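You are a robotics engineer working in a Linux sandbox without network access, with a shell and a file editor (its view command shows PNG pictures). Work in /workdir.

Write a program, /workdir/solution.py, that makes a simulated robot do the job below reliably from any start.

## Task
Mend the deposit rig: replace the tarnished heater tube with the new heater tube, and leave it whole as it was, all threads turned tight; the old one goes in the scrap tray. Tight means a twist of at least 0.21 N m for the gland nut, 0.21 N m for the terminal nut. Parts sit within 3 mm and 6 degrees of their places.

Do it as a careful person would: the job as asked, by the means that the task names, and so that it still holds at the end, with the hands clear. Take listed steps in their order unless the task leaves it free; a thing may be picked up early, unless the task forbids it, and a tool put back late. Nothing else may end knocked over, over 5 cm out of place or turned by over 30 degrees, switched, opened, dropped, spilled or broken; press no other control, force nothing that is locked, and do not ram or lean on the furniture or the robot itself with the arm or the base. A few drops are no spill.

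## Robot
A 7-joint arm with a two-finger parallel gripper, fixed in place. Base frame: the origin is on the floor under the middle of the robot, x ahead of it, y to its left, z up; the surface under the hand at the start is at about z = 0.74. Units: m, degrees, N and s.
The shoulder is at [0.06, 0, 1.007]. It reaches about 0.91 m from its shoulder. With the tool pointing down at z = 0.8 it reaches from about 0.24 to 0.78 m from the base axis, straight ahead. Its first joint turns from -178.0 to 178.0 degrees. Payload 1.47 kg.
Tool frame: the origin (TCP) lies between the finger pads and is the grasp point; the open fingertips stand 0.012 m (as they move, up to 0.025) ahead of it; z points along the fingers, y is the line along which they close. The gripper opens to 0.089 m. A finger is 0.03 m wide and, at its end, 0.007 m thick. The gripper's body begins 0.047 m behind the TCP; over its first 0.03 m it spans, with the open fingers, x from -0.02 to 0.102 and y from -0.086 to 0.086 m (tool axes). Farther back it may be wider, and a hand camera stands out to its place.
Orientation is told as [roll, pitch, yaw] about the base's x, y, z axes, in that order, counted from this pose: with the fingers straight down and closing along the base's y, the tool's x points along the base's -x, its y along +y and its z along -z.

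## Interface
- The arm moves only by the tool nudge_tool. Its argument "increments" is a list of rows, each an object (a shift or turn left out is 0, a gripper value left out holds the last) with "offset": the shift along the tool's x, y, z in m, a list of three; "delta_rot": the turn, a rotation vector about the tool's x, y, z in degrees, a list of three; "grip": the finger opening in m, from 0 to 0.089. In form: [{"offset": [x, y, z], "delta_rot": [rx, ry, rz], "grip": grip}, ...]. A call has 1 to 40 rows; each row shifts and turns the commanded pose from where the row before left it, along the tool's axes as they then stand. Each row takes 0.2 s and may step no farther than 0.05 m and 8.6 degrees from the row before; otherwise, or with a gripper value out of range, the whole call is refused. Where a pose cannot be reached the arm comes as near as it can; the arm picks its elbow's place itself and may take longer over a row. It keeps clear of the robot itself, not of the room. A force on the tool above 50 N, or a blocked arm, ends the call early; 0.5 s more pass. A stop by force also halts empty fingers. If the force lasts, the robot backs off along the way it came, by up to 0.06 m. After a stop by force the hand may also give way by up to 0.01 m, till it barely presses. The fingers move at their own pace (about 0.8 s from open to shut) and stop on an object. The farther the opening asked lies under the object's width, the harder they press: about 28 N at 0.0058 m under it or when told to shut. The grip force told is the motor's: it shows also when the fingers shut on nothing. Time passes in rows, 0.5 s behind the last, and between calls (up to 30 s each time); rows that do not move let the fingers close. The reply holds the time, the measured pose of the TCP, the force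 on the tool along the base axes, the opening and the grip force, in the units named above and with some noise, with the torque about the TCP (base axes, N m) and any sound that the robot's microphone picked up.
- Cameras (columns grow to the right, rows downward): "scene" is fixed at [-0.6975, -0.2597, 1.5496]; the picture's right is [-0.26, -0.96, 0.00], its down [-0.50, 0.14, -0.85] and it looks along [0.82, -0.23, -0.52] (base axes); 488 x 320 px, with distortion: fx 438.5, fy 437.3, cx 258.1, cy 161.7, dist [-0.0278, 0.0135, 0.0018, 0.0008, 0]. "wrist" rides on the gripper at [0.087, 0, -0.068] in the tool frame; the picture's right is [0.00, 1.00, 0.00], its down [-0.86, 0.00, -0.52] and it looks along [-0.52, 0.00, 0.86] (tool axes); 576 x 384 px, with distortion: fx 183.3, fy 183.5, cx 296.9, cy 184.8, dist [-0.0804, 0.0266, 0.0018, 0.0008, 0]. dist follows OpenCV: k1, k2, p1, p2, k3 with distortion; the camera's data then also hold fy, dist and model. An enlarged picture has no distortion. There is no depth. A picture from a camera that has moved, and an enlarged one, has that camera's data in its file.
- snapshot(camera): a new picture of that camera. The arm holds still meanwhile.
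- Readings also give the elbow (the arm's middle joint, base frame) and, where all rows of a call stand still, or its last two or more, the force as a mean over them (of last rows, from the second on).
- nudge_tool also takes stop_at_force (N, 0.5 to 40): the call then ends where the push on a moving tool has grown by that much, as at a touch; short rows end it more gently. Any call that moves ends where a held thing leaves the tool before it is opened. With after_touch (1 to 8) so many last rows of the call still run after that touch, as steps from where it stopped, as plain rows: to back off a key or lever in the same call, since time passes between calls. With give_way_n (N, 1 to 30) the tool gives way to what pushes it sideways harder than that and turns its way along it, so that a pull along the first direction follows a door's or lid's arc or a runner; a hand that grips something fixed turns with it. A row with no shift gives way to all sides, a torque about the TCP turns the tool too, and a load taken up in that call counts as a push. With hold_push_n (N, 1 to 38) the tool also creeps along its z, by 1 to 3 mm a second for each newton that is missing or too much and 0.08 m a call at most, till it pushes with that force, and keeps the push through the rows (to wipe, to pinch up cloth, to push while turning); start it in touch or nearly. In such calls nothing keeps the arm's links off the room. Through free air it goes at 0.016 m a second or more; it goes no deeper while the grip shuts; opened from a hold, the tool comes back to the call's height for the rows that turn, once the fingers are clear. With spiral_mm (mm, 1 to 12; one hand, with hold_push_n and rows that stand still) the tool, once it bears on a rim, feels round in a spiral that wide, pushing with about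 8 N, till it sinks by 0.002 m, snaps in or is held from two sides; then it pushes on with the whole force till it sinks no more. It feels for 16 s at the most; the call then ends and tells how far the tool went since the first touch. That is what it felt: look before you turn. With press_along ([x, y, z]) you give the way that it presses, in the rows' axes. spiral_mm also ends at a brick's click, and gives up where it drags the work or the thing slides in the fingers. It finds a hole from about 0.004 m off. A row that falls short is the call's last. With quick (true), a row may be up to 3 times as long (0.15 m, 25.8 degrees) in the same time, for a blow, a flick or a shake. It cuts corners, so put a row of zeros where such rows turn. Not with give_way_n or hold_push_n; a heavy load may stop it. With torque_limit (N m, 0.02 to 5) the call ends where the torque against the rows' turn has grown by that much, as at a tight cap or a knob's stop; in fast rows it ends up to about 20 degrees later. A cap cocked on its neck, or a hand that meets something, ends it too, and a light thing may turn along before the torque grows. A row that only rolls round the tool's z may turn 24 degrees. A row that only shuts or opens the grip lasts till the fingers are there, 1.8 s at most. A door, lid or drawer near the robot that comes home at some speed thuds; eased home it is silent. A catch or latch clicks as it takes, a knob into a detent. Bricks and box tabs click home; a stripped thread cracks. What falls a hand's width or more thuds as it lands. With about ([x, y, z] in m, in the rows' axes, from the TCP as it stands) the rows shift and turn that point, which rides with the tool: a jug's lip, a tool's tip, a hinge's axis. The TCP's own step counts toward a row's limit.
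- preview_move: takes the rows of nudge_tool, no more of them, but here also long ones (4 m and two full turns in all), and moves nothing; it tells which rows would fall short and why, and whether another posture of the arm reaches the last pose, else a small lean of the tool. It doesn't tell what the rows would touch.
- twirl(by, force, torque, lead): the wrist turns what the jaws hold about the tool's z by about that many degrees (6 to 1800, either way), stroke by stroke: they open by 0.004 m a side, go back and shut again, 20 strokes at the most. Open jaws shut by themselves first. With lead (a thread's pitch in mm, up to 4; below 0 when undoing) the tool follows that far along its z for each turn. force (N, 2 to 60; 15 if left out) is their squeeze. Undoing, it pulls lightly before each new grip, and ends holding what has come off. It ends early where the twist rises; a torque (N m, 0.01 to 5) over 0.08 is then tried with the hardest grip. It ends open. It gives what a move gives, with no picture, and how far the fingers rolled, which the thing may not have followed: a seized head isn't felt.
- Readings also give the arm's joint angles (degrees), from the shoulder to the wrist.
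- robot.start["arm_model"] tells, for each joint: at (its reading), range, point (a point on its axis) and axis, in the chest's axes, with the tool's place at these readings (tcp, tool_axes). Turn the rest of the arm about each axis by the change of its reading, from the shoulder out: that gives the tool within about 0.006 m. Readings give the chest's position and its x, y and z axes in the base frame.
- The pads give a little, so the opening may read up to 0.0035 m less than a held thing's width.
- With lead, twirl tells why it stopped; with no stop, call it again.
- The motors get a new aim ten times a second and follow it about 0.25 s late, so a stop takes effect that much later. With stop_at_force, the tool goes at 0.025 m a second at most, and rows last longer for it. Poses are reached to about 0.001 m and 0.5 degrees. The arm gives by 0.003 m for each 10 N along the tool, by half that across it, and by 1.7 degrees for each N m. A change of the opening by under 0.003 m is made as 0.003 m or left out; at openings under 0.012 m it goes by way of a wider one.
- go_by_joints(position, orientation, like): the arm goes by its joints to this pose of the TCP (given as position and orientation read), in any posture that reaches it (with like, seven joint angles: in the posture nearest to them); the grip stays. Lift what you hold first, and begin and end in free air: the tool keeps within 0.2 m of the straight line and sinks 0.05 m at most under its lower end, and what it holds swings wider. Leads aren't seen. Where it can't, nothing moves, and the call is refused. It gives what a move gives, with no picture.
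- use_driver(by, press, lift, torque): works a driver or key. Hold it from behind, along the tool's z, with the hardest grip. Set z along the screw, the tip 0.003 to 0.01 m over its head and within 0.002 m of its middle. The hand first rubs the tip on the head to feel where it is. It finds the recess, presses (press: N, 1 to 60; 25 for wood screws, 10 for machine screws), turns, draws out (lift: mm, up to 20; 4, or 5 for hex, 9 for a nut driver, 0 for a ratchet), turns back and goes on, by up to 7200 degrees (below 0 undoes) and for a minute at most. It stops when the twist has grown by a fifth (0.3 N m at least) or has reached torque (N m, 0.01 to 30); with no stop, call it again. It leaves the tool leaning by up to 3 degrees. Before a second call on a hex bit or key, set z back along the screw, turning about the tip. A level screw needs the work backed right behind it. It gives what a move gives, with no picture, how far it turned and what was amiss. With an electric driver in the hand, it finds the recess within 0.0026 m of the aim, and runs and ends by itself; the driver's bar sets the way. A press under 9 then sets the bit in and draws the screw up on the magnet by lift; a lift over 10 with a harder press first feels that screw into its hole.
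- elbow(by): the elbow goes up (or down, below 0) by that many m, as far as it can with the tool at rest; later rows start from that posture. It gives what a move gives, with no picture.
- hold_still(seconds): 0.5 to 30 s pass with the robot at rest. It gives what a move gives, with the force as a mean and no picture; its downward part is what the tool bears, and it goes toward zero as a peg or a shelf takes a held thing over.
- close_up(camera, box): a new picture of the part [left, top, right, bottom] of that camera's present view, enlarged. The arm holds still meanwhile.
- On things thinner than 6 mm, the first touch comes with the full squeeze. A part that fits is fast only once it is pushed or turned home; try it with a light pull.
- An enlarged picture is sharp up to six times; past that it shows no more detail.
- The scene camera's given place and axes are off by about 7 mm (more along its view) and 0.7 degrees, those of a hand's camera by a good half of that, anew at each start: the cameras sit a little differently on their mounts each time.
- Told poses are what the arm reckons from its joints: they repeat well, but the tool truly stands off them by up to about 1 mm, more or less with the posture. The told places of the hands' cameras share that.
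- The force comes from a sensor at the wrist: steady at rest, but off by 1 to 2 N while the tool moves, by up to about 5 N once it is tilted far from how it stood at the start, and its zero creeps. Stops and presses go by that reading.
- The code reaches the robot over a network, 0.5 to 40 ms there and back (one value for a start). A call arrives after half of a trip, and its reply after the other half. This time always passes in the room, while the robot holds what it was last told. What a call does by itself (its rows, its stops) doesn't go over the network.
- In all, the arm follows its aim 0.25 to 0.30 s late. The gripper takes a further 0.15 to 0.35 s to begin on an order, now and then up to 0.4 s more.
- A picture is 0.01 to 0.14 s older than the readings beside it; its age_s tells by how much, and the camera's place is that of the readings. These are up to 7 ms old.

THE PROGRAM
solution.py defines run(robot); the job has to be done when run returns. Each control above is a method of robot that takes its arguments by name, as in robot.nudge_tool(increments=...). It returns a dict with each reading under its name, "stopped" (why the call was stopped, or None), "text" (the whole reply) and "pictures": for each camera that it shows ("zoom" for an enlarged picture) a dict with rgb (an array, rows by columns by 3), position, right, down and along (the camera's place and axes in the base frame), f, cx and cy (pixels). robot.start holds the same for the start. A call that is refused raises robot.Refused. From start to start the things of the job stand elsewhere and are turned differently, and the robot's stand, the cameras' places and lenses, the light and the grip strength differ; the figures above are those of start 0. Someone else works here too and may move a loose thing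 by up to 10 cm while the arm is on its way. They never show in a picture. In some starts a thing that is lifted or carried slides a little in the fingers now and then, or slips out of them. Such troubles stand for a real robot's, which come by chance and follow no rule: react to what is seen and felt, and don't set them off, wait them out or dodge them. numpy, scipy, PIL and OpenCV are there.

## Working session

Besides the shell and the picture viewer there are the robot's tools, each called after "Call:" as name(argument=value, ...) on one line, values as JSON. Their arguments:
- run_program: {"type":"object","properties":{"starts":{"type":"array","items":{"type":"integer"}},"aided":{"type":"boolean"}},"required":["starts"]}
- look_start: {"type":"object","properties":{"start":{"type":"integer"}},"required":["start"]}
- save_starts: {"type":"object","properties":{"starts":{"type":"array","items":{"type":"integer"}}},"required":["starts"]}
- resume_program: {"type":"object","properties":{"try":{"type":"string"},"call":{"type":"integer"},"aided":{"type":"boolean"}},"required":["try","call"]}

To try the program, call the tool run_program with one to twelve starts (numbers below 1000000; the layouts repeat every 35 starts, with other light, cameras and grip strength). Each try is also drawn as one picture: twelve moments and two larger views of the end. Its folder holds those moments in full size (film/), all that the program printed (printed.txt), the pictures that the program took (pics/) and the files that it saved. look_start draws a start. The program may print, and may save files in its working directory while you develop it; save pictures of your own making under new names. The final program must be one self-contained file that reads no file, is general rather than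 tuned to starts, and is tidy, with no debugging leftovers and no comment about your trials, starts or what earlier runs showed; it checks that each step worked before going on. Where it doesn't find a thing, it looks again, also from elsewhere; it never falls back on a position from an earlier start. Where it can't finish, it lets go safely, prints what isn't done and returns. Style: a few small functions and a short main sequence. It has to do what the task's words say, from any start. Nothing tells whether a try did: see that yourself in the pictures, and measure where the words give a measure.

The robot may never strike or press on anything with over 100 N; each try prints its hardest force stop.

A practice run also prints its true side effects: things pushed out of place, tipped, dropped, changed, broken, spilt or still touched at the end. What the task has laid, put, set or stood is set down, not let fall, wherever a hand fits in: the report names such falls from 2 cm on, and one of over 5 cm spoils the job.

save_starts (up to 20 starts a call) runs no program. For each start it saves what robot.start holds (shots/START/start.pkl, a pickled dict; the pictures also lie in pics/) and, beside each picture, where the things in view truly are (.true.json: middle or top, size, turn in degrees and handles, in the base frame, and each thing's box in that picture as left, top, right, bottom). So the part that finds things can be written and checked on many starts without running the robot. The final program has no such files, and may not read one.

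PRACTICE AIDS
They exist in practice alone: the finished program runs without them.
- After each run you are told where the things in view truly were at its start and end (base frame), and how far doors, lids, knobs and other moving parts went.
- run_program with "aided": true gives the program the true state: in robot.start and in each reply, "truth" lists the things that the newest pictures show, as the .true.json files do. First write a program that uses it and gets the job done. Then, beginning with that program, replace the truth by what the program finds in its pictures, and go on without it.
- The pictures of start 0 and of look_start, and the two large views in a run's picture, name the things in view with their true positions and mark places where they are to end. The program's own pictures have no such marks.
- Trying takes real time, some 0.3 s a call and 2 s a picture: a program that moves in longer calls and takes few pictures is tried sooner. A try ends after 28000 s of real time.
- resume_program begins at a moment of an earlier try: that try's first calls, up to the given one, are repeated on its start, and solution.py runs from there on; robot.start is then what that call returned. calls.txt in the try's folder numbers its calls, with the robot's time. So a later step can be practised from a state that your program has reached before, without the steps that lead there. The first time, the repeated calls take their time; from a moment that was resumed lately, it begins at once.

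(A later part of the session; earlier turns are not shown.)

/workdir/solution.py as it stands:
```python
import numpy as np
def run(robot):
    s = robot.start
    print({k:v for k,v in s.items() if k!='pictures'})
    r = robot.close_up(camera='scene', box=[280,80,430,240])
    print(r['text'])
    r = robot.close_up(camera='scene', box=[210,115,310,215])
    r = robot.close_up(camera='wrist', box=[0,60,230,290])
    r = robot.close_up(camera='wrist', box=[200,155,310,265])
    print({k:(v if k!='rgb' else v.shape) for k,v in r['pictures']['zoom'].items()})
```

View /workdir/pics/scene_all.png

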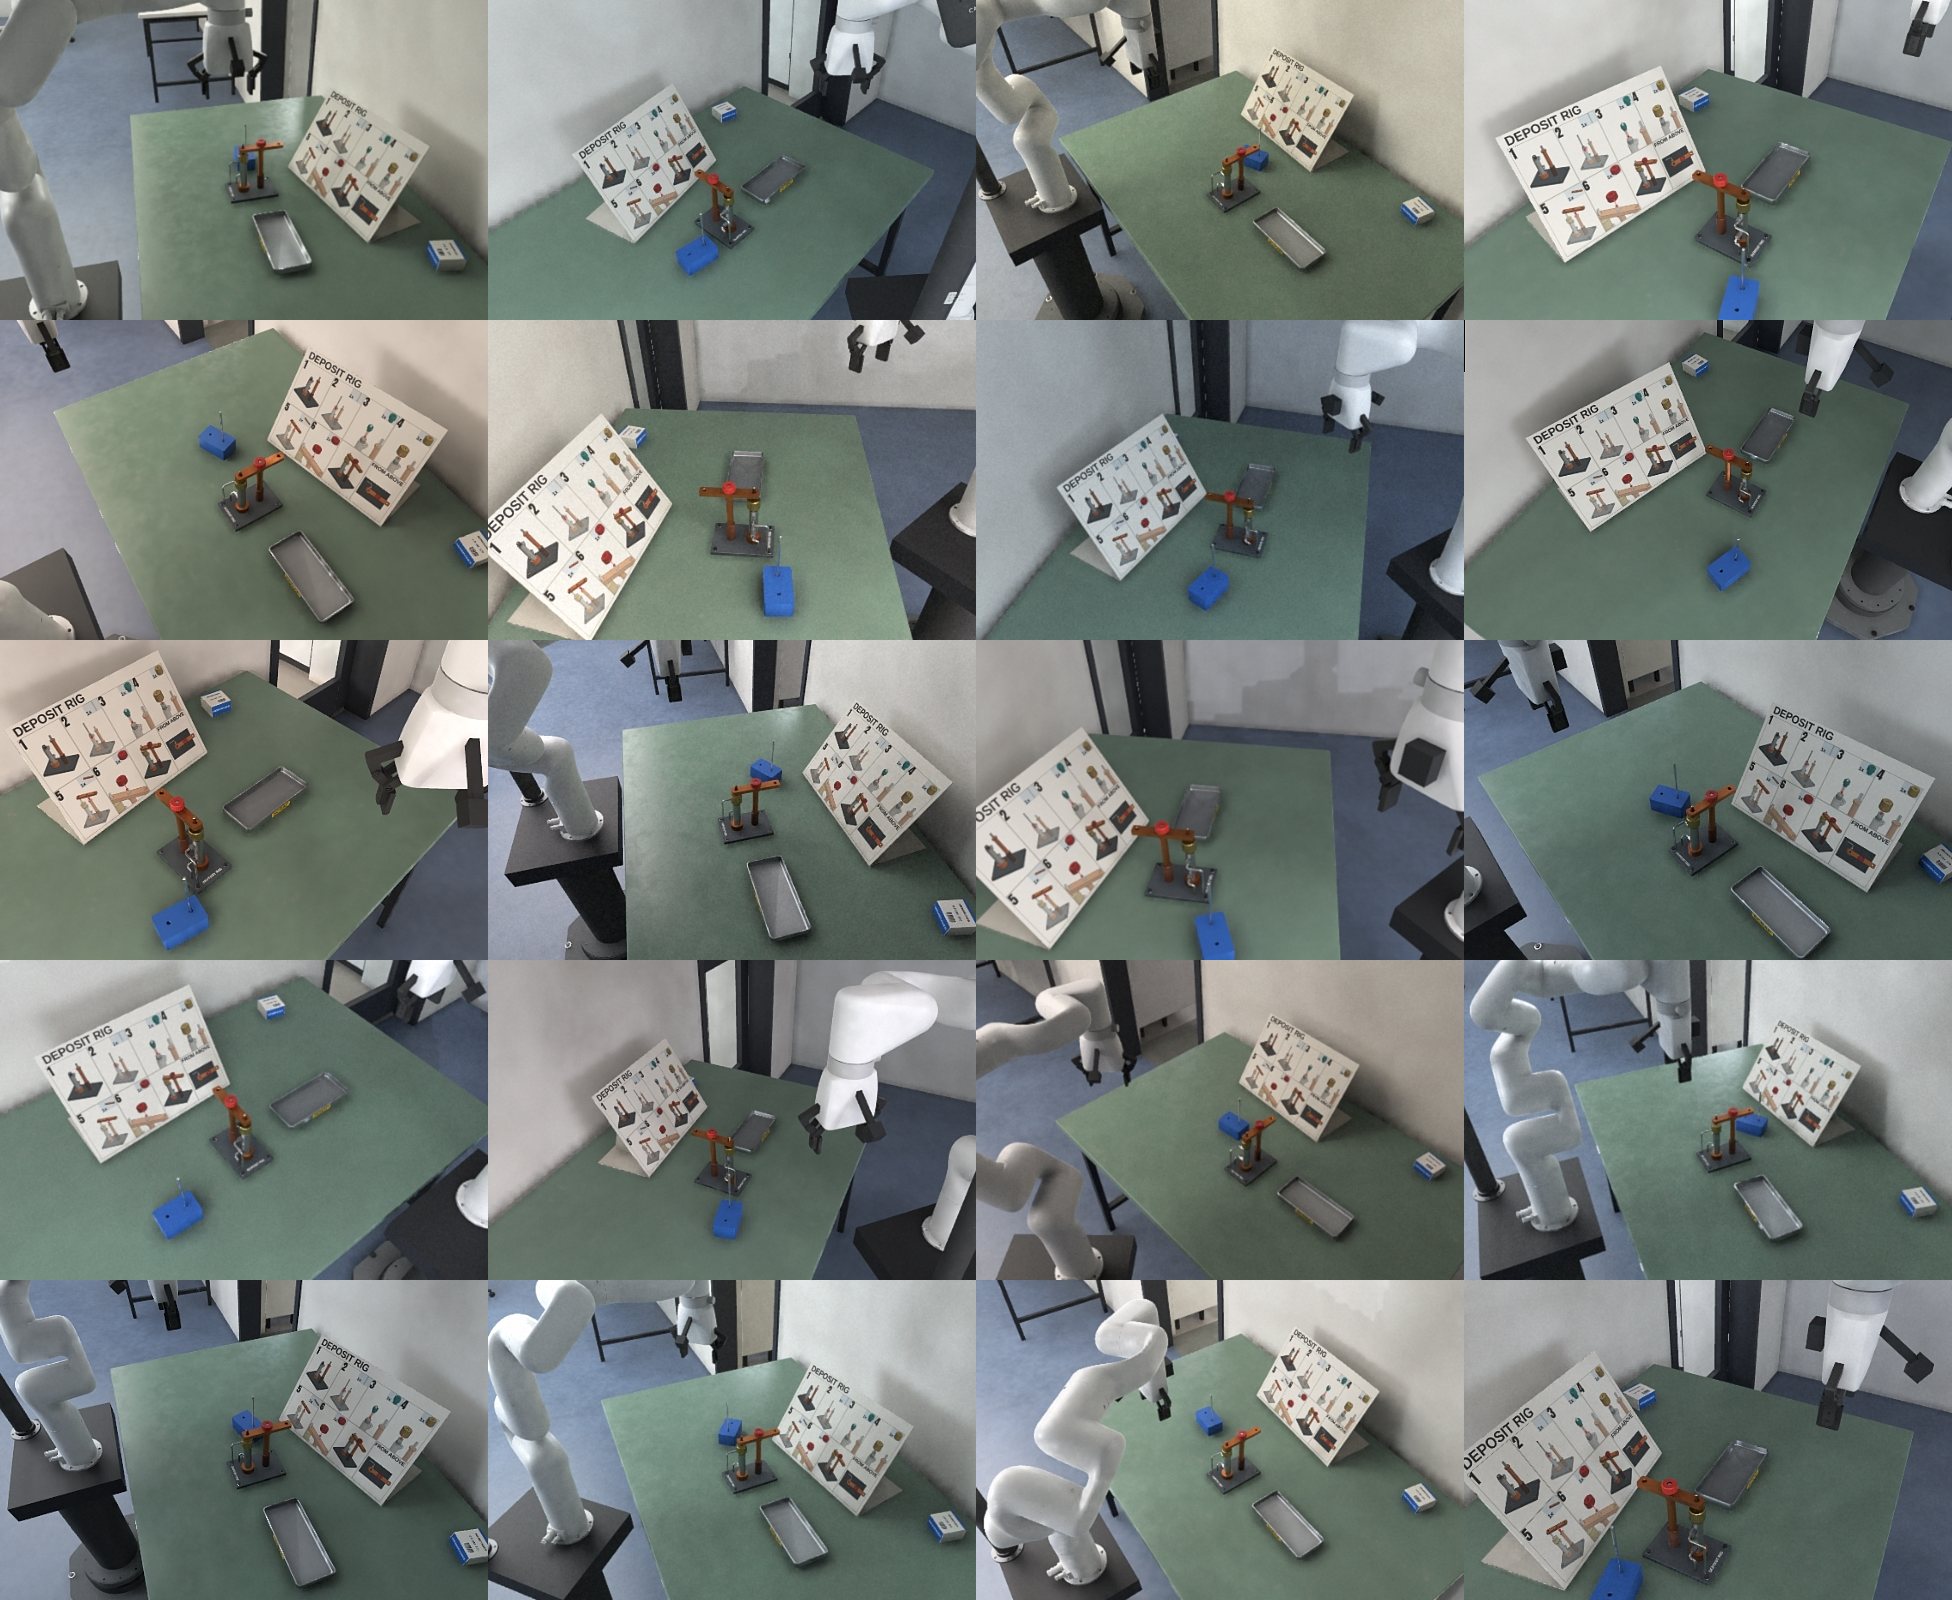

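View /workdir/pics/wrist_a.png

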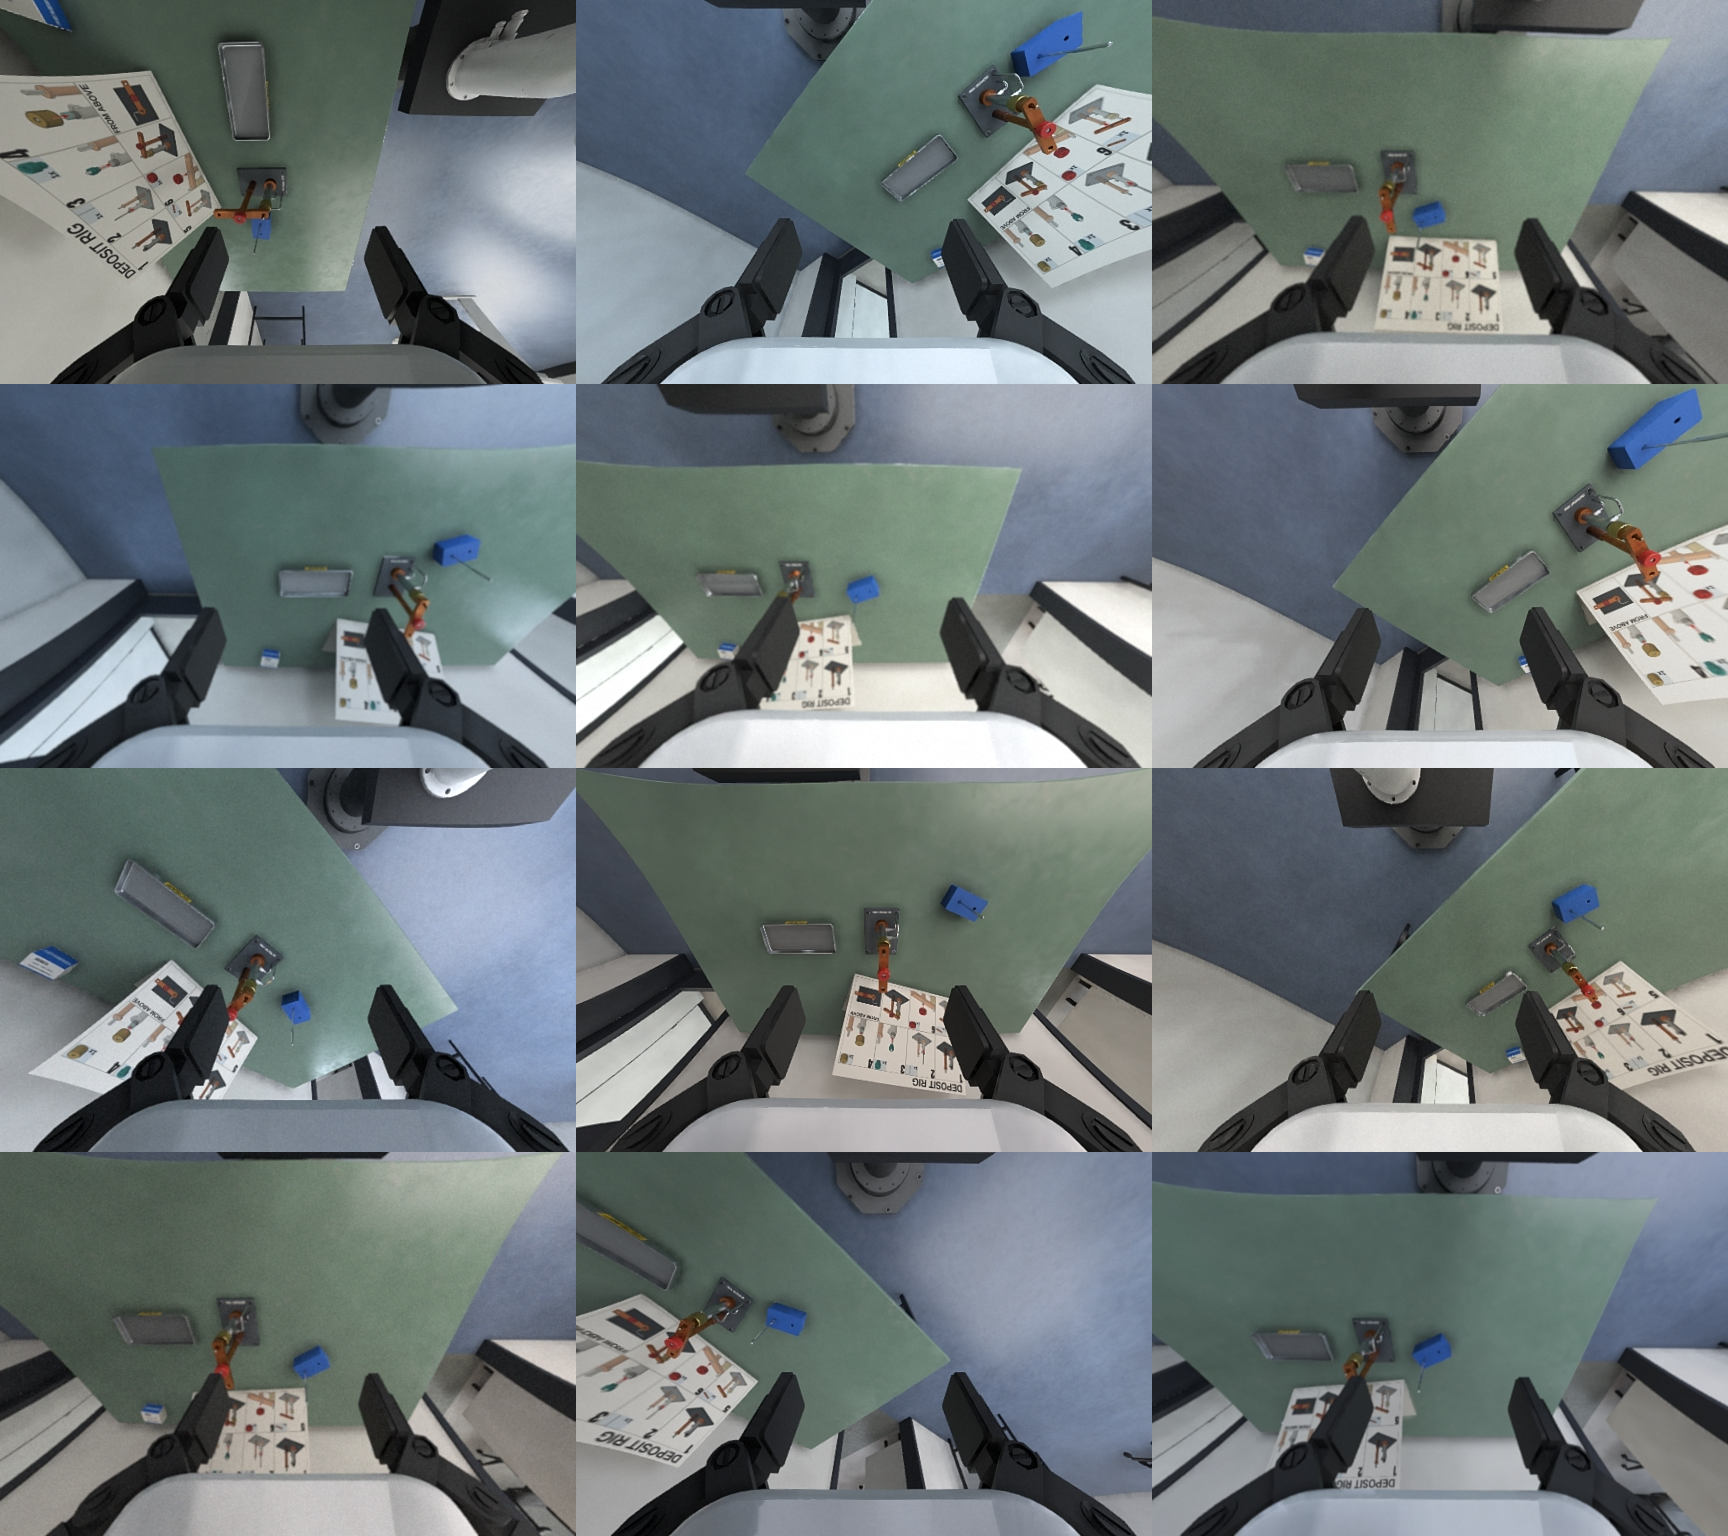

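```bash
mkdir -p /workdir/dev; cd /workdir; cat > dev/base.py <<'EOF'
import numpy as np, cv2, pickle
from scipy.spatial.transform import Rotation as Rot
DOWN = np.diag([-1.0, 1.0, -1.0])
def rot_of(r):
    return Rot.from_euler('xyz', r['orientation'], degrees=True).as_matrix() @ DOWN
def pose(yaw, pitch=0.0, roll=0.0):
    return Rot.from_euler('xyz', [roll, pitch, yaw], degrees=True).as_matrix() @ DOWN
class Arm:
    def __init__(s, robot):
        s.robot = robot; s.r = robot.start; s.truth = {}; s.note(robot.start, 'start')
    def note(s, r, what=''):
        s.r = r
        for t in r.get('truth', []) or []: s.truth[t['name']] = t
        if 'position' in r:
            s.p = np.array(r['position']); s.R = rot_of(r)
            print(what, 't', r['time_s'], 'p', r['position'], 'o', r['orientation'], 'F', r['ft_force'], 'T', r['wrist_torque'], 'w', r['grip_width'], r['grasp_force'], 'q', r['joint angles'], 'STOP' if r['stopped'] else '', r['stopped'] or '')
            extra=[l for l in r['text'].split('\n') if l.split(':')[0] not in ('time_s','position','orientation','ft_force','wrist_torque','grip_width','grasp_force','joint angles','elbow','chest position','chest axes')]
            if extra: print('     >>', ' | '.join(extra))
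        return r
    def rows(s, p, R, step=0.04, turn=8.0, grip=None):
        rv = Rot.from_matrix(s.R.T @ R).as_rotvec(degrees=True)
        d = np.array(p) - s.p
        n = int(max(1, np.ceil(np.linalg.norm(d)/step), np.ceil(np.linalg.norm(rv)/turn)))
        out = []; C = s.R.copy()
        for i in range(n):
            row = {'offset': (C.T @ d / n).tolist(), 'delta_rot': (rv/n).tolist()}
            if grip is not None: row['grip'] = grip
            out.append(row); C = C @ Rot.from_rotvec(rv/n, degrees=True).as_matrix()
        return out
    def go(s, p, R=None, step=0.04, turn=8.0, grip=None, what='go', **kw):
        R = s.R if R is None else R
        rows = s.rows(p, R, step, turn, grip)
        for i in range(0, len(rows), 40):
            r = s.note(s.robot.nudge_tool(increments=rows[i:i+40], **kw), what)
            if r['stopped']: break
        return r
    def grip(s, w):
        return s.note(s.robot.nudge_tool(increments=[{'grip': w}]), 'grip')
    def zoom(s, cam, pt, half):
        pic = s.robot.snapshot(camera=cam)['pictures'][cam] if cam=='wrist' else s.robot.start['pictures'].get(cam) or s.robot.snapshot(camera=cam)['pictures'][cam]
        u, v = project(pic, np.array([pt]))[0]
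        h, w = pic['rgb'].shape[:2]
        hx = half*w/h
        u = min(max(u, hx), w-hx); v = min(max(v, half), h-half)
        r = s.robot.close_up(camera=cam, box=[int(u-hx), int(v-half), int(u+hx), int(v+half)])
        for t in r.get('truth', []) or []: s.truth[t['name']] = t
        return r['pictures']['zoom']
def project(pic, P):
    d = np.asarray(P, float) - pic['position']
    z = d @ pic['along']; x = d @ pic['right']/z; y = d @ pic['down']/z
    if pic.get('dist') is not None:
        k1,k2,p1,p2,k3 = pic['dist']; r2 = x*x+y*y; g = 1+k1*r2+k2*r2*r2+k3*r2**3
        x, y = x*g+2*p1*x*y+p2*(r2+2*x*x), y*g+p1*(r2+2*y*y)+2*p2*x*y
    return np.stack([pic['cx']+pic['f']*x, pic['cy']+pic.get('fy',pic['f'])*y], -1)
EOF
cat > dev/mk.sh <<'EOF'
#!/bin/bash
cat /workdir/dev/base.py "$@" > /workdir/solution.py
EOF
chmod +x dev/mk.sh
cat > dev/e1.py <<'EOF'
def run(robot):
    a = Arm(robot)
    T = a.truth
    g = np.array(T['gland nut']['centre']); t = np.array(T['terminal nut']['centre']); n=np.array(T['new heater tube']['centre'])
    for box in ([60,70,150,130],[130,60,220,120],[70,130,160,190],[140,110,230,170],[30,90,120,150]):
        robot.close_up(camera='scene', box=box)
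    a.zoom('scene', g, 27)
    a.zoom('scene', n+[0,0,0.03], 40)
    a.go([g[0],g[1],1.0], pose(0))
    a.zoom('wrist', g+[0,0,0.03], 60)
    a.go([g[0]+0.0,g[1]+0.03,0.96], pose(60, -30))
    a.zoom('wrist', g+[0,0,0.02], 70)
    a.go([g[0],g[1],1.0], pose(0))
    a.go([n[0],n[1],1.0], pose(0))
    a.go([n[0],n[1],0.95], pose(0))
    a.zoom('wrist', n, 70)
    print(T)
EOF
dev/mk.sh dev/e1.py
```

```text
(no output)
```

Call:
run_program(starts=[3], aided=true)

```text
start 3: the program ran to its end; ended at 12 s after 18 calls; force stops 0; side effects: none; picture: runs/003_start3/film.png
truly, at the start (base frame, m): new heater tube middle [0.536, 0.196, 0.824], turned -72.0 degrees; bus bar middle [0.665, 0.07, 0.895], turned 0.0 degrees; gland nut middle [0.61, 0.07, 0.867], turned 0.0 degrees; terminal nut middle [0.665, 0.07, 0.908], turned 0.0 degrees; tray top [0.65, -0.18, 0.744], turned -90.0 degrees
truly, at the end (base frame, m): new heater tube middle [0.536, 0.196, 0.824], turned -72.0 degrees; bus bar middle [0.665, 0.07, 0.895], turned 0.0 degrees; gland nut middle [0.61, 0.07, 0.867], turned 0.0 degrees; tarnished heater tube middle [0.61, 0.07, 0.834], turned 0.0 degrees; tray top [0.65, -0.18, 0.744], turned -90.0 degrees; heater tube holder middle [0.529, 0.219, 0.762], turned -72.0 degrees; leaflet middle [0.957, 0.095, 0.873], turned -103.0 degrees; scrap tray middle [0.65, -0.18, 0.751], turned -90.0 degrees
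5.1]  
go t 4.5 p [0.6109, 0.0691, 0.9993] o [-0.1, 0.2, -0.1] F [0.1, -0.4, 0.1] T [0.05, 0.02, 0.01] w 0.0888 0.1 q [-116.9, -62.4, 80.2, 86.9, 62.4, 100.3, 151.4]  
     >> joints allow a turn about the tool's z of: [20.0, -350.0]
go t 6.9 p [0.6097, 0.1013, 0.9603] o [-0.1, -30.2, 60.1] F [0.3, 0.5, -0.4] T [-0.02, 0.03, 0.02] w 0.0888 0.0 q [-106.9, -50.8, 85.6, 111.9, 82.0, 84.3, 78.9]  
     >> joints allow a turn about the tool's z of: [90.0, -260.0]
go t 9.3 p [0.6099, 0.0684, 1.0006] o [-0.1, -0.3, -0.2] F [0.1, -0.2, 0.0] T [0.03, -0.01, 0.01] w 0.0888 0.0 q [-116.2, -61.9, 80.2, 87.7, 62.0, 99.5, 151.4]  
     >> joints allow a turn about the tool's z of: [20.0, -350.0]
go t 10.7 p [0.5349, 0.1956, 1.0002] o [0.1, 0.0, 0.2] F [-0.2, -0.4, 0.0] T [0.05, -0.02, 0.01] w 0.0888 0.0 q [-94.2, -65.4, 73.4, 97.4, 62.9, 101.8, 161.7]  
     >> joints allow a turn about the tool's z of: [10.0, -360.0]
go t 11.6 p [0.5364, 0.1965, 0.9497] o [0.2, 0.1, 0.3] F [0.1, -0.3, 0.2] T [0.03, 0.02, 0.02] w 0.0888 0.1 q [-93.1, -69.4, 76.8, 102.6, 67.0, 97.8, 160.1]  
     >> joints allow a turn about the tool's z of: [10.0, -360.0]
{'new heater tube': {'name': 'new heater tube', 'centre': [0.536, 0.196, 0.824], 'size': [0.006, 0.006, 0.161], 'yaw': -72.0, 'tilt': 0, 'foot_top_z': [0.744, 0.905]}, 'bus bar': {'name': 'bus bar', 'centre': [0.665, 0.07, 0.895], 'size': [0.134, 0.022, 0.01], 'yaw': 0.0, 'tilt': 0, 'foot_top_z': [0.89, 0.9]}, 'gland nut': {'name': 'gland nut', 'centre': [0.61, 0.07, 0.867], 'size': [0.03, 0.03, 0.025], 'yaw': 0.0, 'tilt': 0, 'foot_top_z': [0.855, 0.88]}, 'terminal nut': {'name': 'terminal nut', 'centre': [0.665, 0.07, 0.908], 'size': [0.028, 0.028, 0.017], 'yaw': 0.0, 'tilt': 0, 'foot_top_z': [0.9, 0.917]}, 'tray': {'name': 'tray', 'top': [0.65, -0.18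, 0.744], 'size': [0.214, 0.094], 'yaw': -90.0}, 'tarnished heater tube': {'name': 'tarnished heater tube', 'centre': [0.61, 0.07, 0.834], 'size': [0.006, 0.006, 0.161], 'yaw': 0.0, 'tilt': 0, 'foot_top_z': [0.754, 0.915]}, 'heater tube holder': {'name': 'heater tube holder', 'centre': [0.529, 0.219, 0.762], 'size': [0.096, 0.06, 0.044], 'yaw': -72.0, 'tilt': 0, 'foot_top_z': [0.74, 0.784]}, 'scrap tray': {'name': 'scrap tray', 'centre': [0.65, -0.18, 0.751], 'size': [0.22, 0.1, 0.022], 'yaw': -90.0, 'tilt': 0, 'foot_top_z': [0.74, 0.762]}, 'leaflet': {'name': 'leaflet', 'centre': [0.957, 0.095, 0.873], 'size': [0.42, 0.193, 0.265], 'yaw': -103.0, 'tilt': 0, 'foot_top_z': [0.74, 1.005]}}
```

```bash
cd /workdir; cat > dev/sheet.py <<'EOF'
import sys,numpy as np
from PIL import Image, ImageDraw
def sheet(files,n,name,scale=1.0):
    ims=[Image.open(f).convert('RGB') for f in files]
    if scale!=1: ims=[i.resize((int(i.width*scale),int(i.height*scale)),Image.LANCZOS) for i in ims]
    h=max(i.height for i in ims);w=max(i.width for i in ims)
    rows=(len(ims)+n-1)//n
    S=Image.new('RGB',(n*w,rows*h))
    for k,i in enumerate(ims):
        ImageDraw.Draw(i).text((3,3),files[k].split('/')[-1],fill=(255,255,0))
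        S.paste(i,(k%n*w,k//n*h))
    S.save(name)
if __name__=='__main__':
    sheet(sys.argv[3:],int(sys.argv[1]),'/workdir/pics/s.png',float(sys.argv[2]))
EOF
ls runs/003_start3/pics/*.png; python3 dev/sheet.py 3 1 runs/003_start3/pics/*zoom.png
```

```text
runs/003_start3/pics/000_scene.png
runs/003_start3/pics/000_wrist.png
runs/003_start3/pics/001_zoom.png
runs/003_start3/pics/002_zoom.png
runs/003_start3/pics/003_zoom.png
runs/003_start3/pics/004_zoom.png
runs/003_start3/pics/005_zoom.png
runs/003_start3/pics/006_zoom.png
runs/003_start3/pics/007_zoom.png
runs/003_start3/pics/009_wrist.png
runs/003_start3/pics/010_zoom.png
runs/003_start3/pics/013_wrist.png
runs/003_start3/pics/014_zoom.png
runs/003_start3/pics/018_wrist.png
runs/003_start3/pics/019_zoom.png
```

View /workdir/pics/s.png

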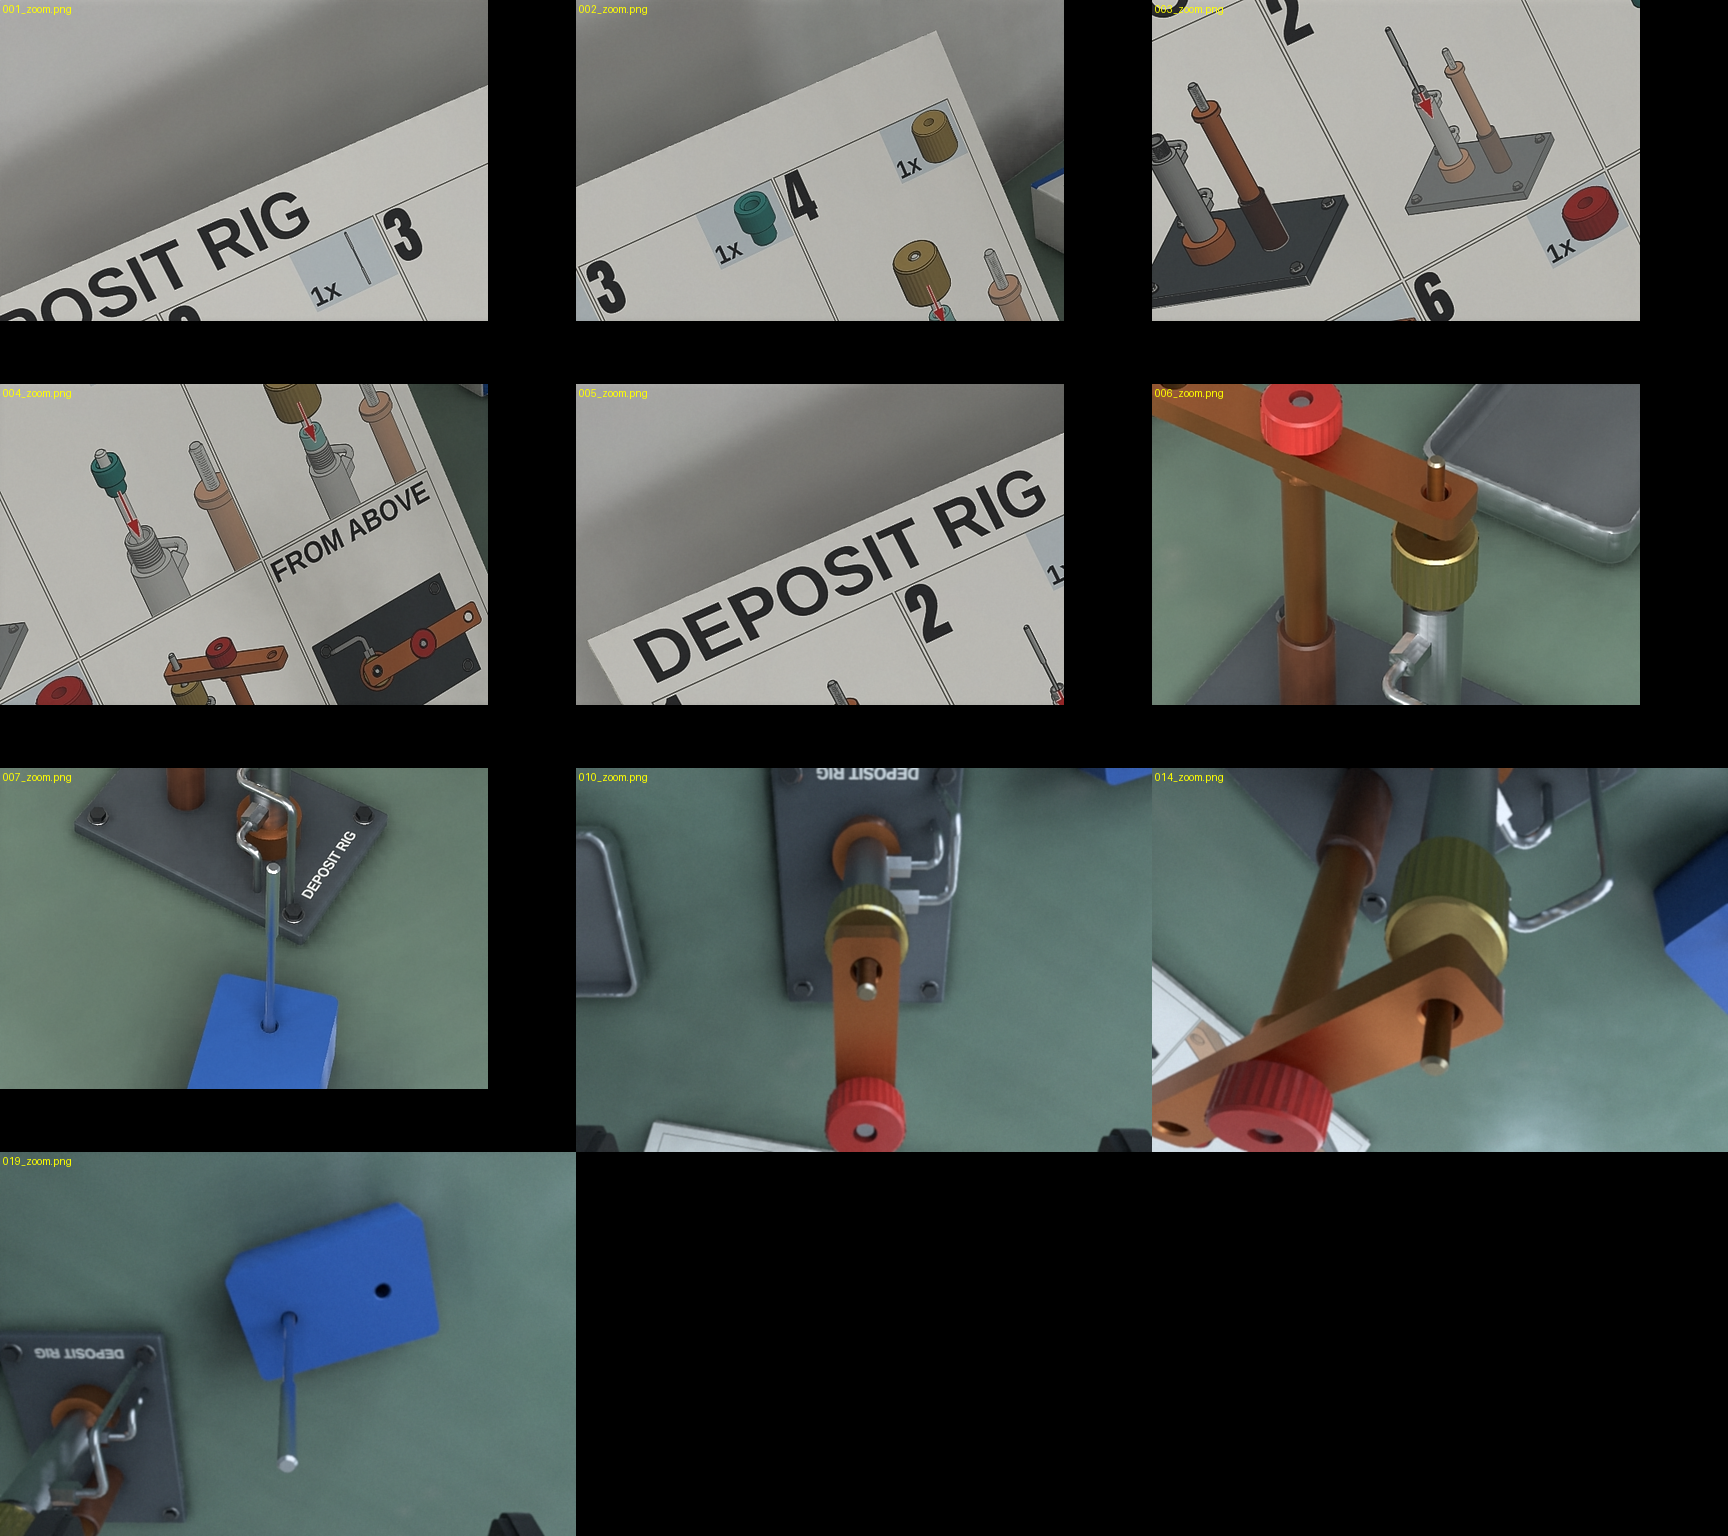

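```bash
cd /workdir; cat > dev/e2.py <<'EOF'
def run(robot):
    a = Arm(robot)
    T = a.truth
    g = np.array([0.61,0.07,0.867]); t = np.array([0.665,0.07,0.908])
    try:
        a.note(robot.go_by_joints(position=[0.5,-0.05,1.05], orientation=[0,0,180], like=[0,0,0,90,0,90,0]),'joints')
    except robot.Refused as e:
        print('refused',e); return
    a.go([0.48,-0.08,0.79], pose(180))
    for w in (0.089,0.06,0.04,0.03,0.022,0.014,0.006,0.0):
        a.grip(w)
        a.go([0.48,-0.08,0.77], pose(180))
        a.go([0.48,-0.08,0.745], pose(180), step=0.002, stop_at_force=3, what='touch %.3f'%w)
        a.go([0.48,-0.08,0.78], pose(180))
    robot.snapshot(camera='wrist')
    a.go([0.48,-0.08,1.0], pose(180), grip=0.05)
    a.go([t[0],t[1],1.0], pose(180))
    a.go([t[0],t[1],0.926], pose(180), step=0.02)
    a.go([t[0],t[1],0.926], pose(180))
    a.zoom('wrist', t, 50)
    a.zoom('scene', t, 40)
EOF
dev/mk.sh dev/e2.py
```

```text
(no output)
```

Call:
run_program(starts=[3], aided=true)

```text
start 3: the program ran to its end; ended at 46 s after 42 calls; force stops 0; side effects: none; picture: runs/004_start3/film.png
truly, at the start (base frame, m): new heater tube middle [0.536, 0.196, 0.824], turned -72.0 degrees; bus bar middle [0.665, 0.07, 0.895], turned 0.0 degrees; gland nut middle [0.61, 0.07, 0.867], turned 0.0 degrees; terminal nut middle [0.665, 0.07, 0.908], turned 0.0 degrees; tray top [0.65, -0.18, 0.744], turned -90.0 degrees
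truly, at the end (base frame, m): new heater tube middle [0.536, 0.196, 0.824], turned -72.0 degrees; bus bar middle [0.665, 0.07, 0.895], turned 0.0 degrees; gland nut middle [0.61, 0.07, 0.867], turned 0.0 degrees; terminal nut middle [0.665, 0.07, 0.908], turned 0.0 degrees; tarnished heater tube middle [0.61, 0.07, 0.834], turned 0.0 degrees; tray top [0.65, -0.18, 0.744], turned -90.0 degrees; heater tube holder middle [0.529, 0.219, 0.762], turned -72.0 degrees; leaflet middle [0.957, 0.095, 0.873], turned -103.0 degrees; scrap tray middle [0.65, -0.18, 0.751], turned -90.0 degrees
 5: the force on the tool changed by as much as was asked; the commanded pose now lies on the row's line, as far along as the tool got
go t 35.8 p [0.4798, -0.08, 0.78] o [0.0, 0.0, -179.9] F [0.0, -0.3, -0.2] T [0.05, 0.01, 0.01] w 0.0059 0.0 q [-9.5, 11.8, -1.3, 137.8, 0.5, 30.3, -11.2]  
     >> joints allow a turn about the tool's z of: [230.0, -170.0]
grip t 36.9 p [0.4798, -0.0801, 0.78] o [0.0, 0.0, 179.6] F [0.0, -0.2, -0.2] T [0.03, 0.0, 0.01] w 0.0 23.3 q [-9.4, 11.8, -1.3, 137.9, 0.5, 30.3, -10.7]  
     >> mean force: [0.06, -0.2, -0.19] | joints allow a turn about the tool's z of: [230.0, -170.0]
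go t 37.6 p [0.4801, -0.0804, 0.7699] o [0.0, 0.0, -179.9] F [0.2, -0.2, -0.1] T [0.04, 0.02, 0.01] w 0.0 22.5 q [-9.5, 13.4, -1.2, 137.9, 0.6, 28.7, -11.3]  
     >> joints allow a turn about the tool's z of: [230.0, -210.0]
touch 0.000 t 39.1 p [0.4797, -0.0804, 0.7643] o [0.0, 0.0, -179.9] F [0.1, 0.0, 0.4] T [0.0, 0.02, 0.0] w 0.0 22.4 q [-9.5, 14.3, -1.2, 137.9, 0.6, 27.8, -11.3] STOP stopped in row 5: the force on the tool changed by as much as was asked; the commanded pose now lies on the row's line, as far along as the tool got
     >> joints allow a turn about the tool's z of: [230.0, -210.0] | stopped in row 5: the force on the tool changed by as much as was asked; the commanded pose now lies on the row's line, as far along as the tool got
go t 39.9 p [0.4804, -0.0794, 0.7804] o [0.0, 0.1, -179.9] F [0.3, -0.1, -0.4] T [0.02, 0.04, 0.01] w 0.0 23.2 q [-9.4, 11.8, -1.3, 137.8, 0.5, 30.3, -11.1]  
     >> joints allow a turn about the tool's z of: [230.0, -170.0]
go t 41.7 p [0.4804, -0.0797, 0.9996] o [0.0, -0.1, -179.9] F [-0.1, -0.4, -0.1] T [0.06, -0.02, 0.0] w 0.0502 0.1 q [-9.0, -9.0, -1.6, 121.3, -0.3, 67.8, -10.6]  
     >> joints allow a turn about the tool's z of: [190.0, -160.0]
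go t 43.4 p [0.6661, 0.0692, 1.0002] o [0.2, -0.1, 179.9] F [0.1, -0.3, -0.1] T [0.03, 0.0, -0.01] w 0.0502 0.0 q [2.3, 28.0, 5.9, 73.9, -3.0, 78.4, 8.3]  
     >> joints allow a turn about the tool's z of: [180.0, -190.0]
go t 44.7 p [0.6648, 0.0694, 0.9265] o [0.0, 0.2, 179.7] F [-0.3, -0.4, 0.0] T [0.05, -0.05, 0.01] w 0.0502 0.0 q [2.2, 28.9, 5.7, 84.8, -3.0, 66.3, 8.7]  
     >> joints allow a turn about the tool's z of: [180.0, -200.0]
go t 45.5 p [0.6656, 0.07, 0.9258] o [0.0, 0.2, -179.9] F [0.0, -0.1, -0.1] T [0.02, 0.01, 0.0] w 0.0502 0.0 q [2.1, 29.0, 5.8, 84.6, -3.0, 66.3, 8.3]  
     >> joints allow a turn about the tool's z of: [180.0, -200.0]
```

```bash
cd /workdir; d=$(ls -d runs/* | tail -1); grep -v '^go' $d/printed.txt | grep -v 'joints allow'| cut -c1-260; tail -3 $d/calls.txt; python3 dev/sheet.py 2 1 $d/pics/*wrist.png $d/pics/*zoom.png; ls $d/pics/*.png
```

```text
start t 0.0 p [0.4057, -0.2373, 1.1593] o [0.1, 0.1, 0.0] F [0.0, 0.1, 0.0] T [-0.01, 0.0, 0.0] w 0.0888 0.0 q [-37.8, -8.7, 3.0, 94.6, 0.5, 94.2, 145.1]  
joints t 3.7 p [0.5003, -0.0494, 1.0501] o [0.0, -0.2, 179.9] F [-0.1, -0.2, 0.0] T [0.03, -0.02, 0.01] w 0.0888 0.1 q [-7.8, -7.0, 1.4, 110.9, 0.1, 76.3, -6.4]  
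grip t 6.4 p [0.4802, -0.0808, 0.7897] o [0.0, 0.0, 179.8] F [0.1, 0.0, 0.1] T [0.0, 0.02, 0.0] w 0.0888 0.1 q [-9.7, 10.4, -1.2, 137.6, 0.3, 32.0, -10.9]  
touch 0.089 t 10.0 p [0.4796, -0.0801, 0.7524] o [0.0, 0.0, -179.7] F [-0.3, -0.3, 0.8] T [0.08, -0.01, 0.02] w 0.0888 0.5 q [-9.8, 16.2, -1.0, 138.0, 0.6, 25.8, -11.6] STOP stopped in row 12: the force on the tool changed by as much as was asked; the commande
grip t 12.1 p [0.4798, -0.0801, 0.7798] o [0.0, 0.0, 179.8] F [-0.2, -0.1, 0.0] T [0.02, -0.03, 0.0] w 0.0601 0.1 q [-9.6, 11.8, -1.2, 137.9, 0.5, 30.3, -11.0]  
touch 0.060 t 14.7 p [0.4801, -0.08, 0.7609] o [0.0, 0.0, 179.8] F [0.0, -0.2, 0.4] T [0.04, -0.01, 0.0] w 0.0601 0.2 q [-9.6, 14.8, -1.1, 137.9, 0.6, 27.3, -11.1] STOP stopped in row 7: the force on the tool changed by as much as was asked; the commanded pose
grip t 16.5 p [0.479, -0.0798, 0.7797] o [0.0, 0.1, -179.7] F [0.0, -0.1, 0.0] T [0.02, 0.01, 0.0] w 0.0399 0.1 q [-9.6, 11.6, -1.1, 138.1, 0.5, 30.2, -11.5]  
touch 0.040 t 18.9 p [0.4801, -0.08, 0.7643] o [0.0, -0.1, -180.0] F [0.0, 0.1, 0.1] T [-0.01, 0.01, 0.0] w 0.0399 0.0 q [-9.6, 14.4, -1.1, 137.8, 0.6, 27.9, -11.3] STOP stopped in row 5: the force on the tool changed by as much as was asked; the commanded pos
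grip t 20.8 p [0.4801, -0.0803, 0.7803] o [0.0, 0.0, -180.0] F [0.1, 0.0, -0.1] T [0.01, 0.01, 0.0] w 0.03 0.1 q [-9.6, 11.8, -1.2, 137.7, 0.5, 30.5, -11.2]  
touch 0.030 t 22.9 p [0.4804, -0.0798, 0.7649] o [0.0, 0.0, -180.0] F [0.4, -0.1, 0.5] T [0.03, 0.03, 0.0] w 0.03 0.0 q [-9.6, 14.2, -1.1, 137.8, 0.6, 28.0, -11.2] STOP stopped in row 4: the force on the tool changed by as much as was asked; the commanded pose
grip t 24.8 p [0.4802, -0.0799, 0.7803] o [0.0, 0.1, -180.0] F [-0.1, 0.0, -0.2] T [0.0, -0.01, 0.0] w 0.0221 0.2 q [-9.5, 11.8, -1.2, 137.8, 0.5, 30.3, -11.2]  
touch 0.022 t 26.9 p [0.4792, -0.0799, 0.7653] o [0.0, 0.0, -180.0] F [-0.2, -0.2, 0.5] T [0.04, 0.0, 0.0] w 0.0221 0.1 q [-9.6, 14.1, -1.2, 138.0, 0.6, 27.9, -11.3] STOP stopped in row 4: the force on the tool changed by as much as was asked; the commanded po
grip t 28.8 p [0.4803, -0.0801, 0.7797] o [0.0, 0.1, -180.0] F [-0.1, -0.1, -0.2] T [0.03, -0.01, 0.0] w 0.0139 0.1 q [-9.5, 11.9, -1.2, 137.8, 0.5, 30.2, -11.2]  
touch 0.014 t 30.9 p [0.48, -0.0802, 0.7653] o [0.0, -0.1, -180.0] F [0.0, -0.2, 0.6] T [0.05, 0.02, 0.01] w 0.0139 0.1 q [-9.6, 14.2, -1.2, 137.8, 0.6, 28.1, -11.3] STOP stopped in row 5: the force on the tool changed by as much as was asked; the commanded po
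grip t 32.8 p [0.4805, -0.0794, 0.7798] o [0.0, 0.0, -179.9] F [-0.1, 0.0, -0.1] T [0.0, -0.01, 0.01] w 0.0059 0.1 q [-9.4, 11.9, -1.2, 137.7, 0.5, 30.4, -11.1]  
touch 0.006 t 35.0 p [0.4797, -0.0802, 0.7651] o [0.0, 0.0, -179.9] F [-0.1, -0.2, 0.6] T [0.04, -0.02, 0.02] w 0.0059 0.2 q [-9.5, 14.2, -1.2, 137.9, 0.6, 28.0, -11.3] STOP stopped in row 5: the force on the tool changed by as much as was asked; the commanded
grip t 36.9 p [0.4798, -0.0801, 0.78] o [0.0, 0.0, 179.6] F [0.0, -0.2, -0.2] T [0.03, 0.0, 0.01] w 0.0 23.3 q [-9.4, 11.8, -1.3, 137.9, 0.5, 30.3, -10.7]  
touch 0.000 t 39.1 p [0.4797, -0.0804, 0.7643] o [0.0, 0.0, -179.9] F [0.1, 0.0, 0.4] T [0.0, 0.02, 0.0] w 0.0 22.4 q [-9.5, 14.3, -1.2, 137.9, 0.6, 27.8, -11.3] STOP stopped in row 5: the force on the tool changed by as much as was asked; the commanded pose n
40 45.5 s snapshot
41 45.5 s close_up
42 45.5 s close_up
runs/004_start3/pics/000_scene.png
runs/004_start3/pics/000_wrist.png
runs/004_start3/pics/041_wrist.png
runs/004_start3/pics/047_wrist.png
runs/004_start3/pics/048_zoom.png
runs/004_start3/pics/049_zoom.png
```

```bash
cd /workdir; sed -i "s/'chest position','chest axes')\]/'chest position','chest axes','joints allow a turn about the tool\\\\'s z of') and not l.startswith('stopped in row')]/; s/'STOP' if r\['stopped'\] else '', r\['stopped'\] or '')/'STOP' if r['stopped'] else '', (r['stopped'] or '')[:200])/; s/ 'q', r\['joint angles'\],/ 'q7', r['joint angles'][6],/" dev/base.py; cat > dev/e3.py <<'EOF'
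def run(robot):
    a = Arm(robot)
    T = a.truth
    g = np.array([0.61,0.07,0.867]); t = np.array([0.665,0.07,0.908])
    for i in range(3): a.note(robot.nudge_tool(increments=[{}]),'zero')
    for i in range(4): a.note(robot.nudge_tool(increments=[{'offset':[0.0003,0,0]}]),'+x')
    for i in range(4): a.note(robot.nudge_tool(increments=[{'offset':[-0.0003,0,0]}]),'-x')
    a.go([t[0],t[1],0.928], pose(180))
    a.go([t[0],t[1],0.928], pose(180))
    a.grip(0.036)
    a.note(robot.twirl(by=-360, force=20, lead=-1.5),'twirl')
    a.zoom('wrist', t, 50); print(T['terminal nut'])
    a.note(robot.twirl(by=-1500, force=20, lead=-1.5),'twirl')
    a.zoom('wrist', t, 50); print(T['terminal nut'])
    a.zoom('scene', t, 30)
EOF
dev/mk.sh dev/e3.py; cat > dev/last.sh <<'EOF'
#!/bin/bash
cd /workdir; d=$(ls -d runs/* | tail -1); echo $d; cut -c1-${1:-330} $d/printed.txt; tail -1 $d/calls.txt; python3 dev/sheet.py 3 ${2:-0.8} $d/pics/*zoom.png
EOF
chmod +x dev/last.sh
```

```text
(no output)
```

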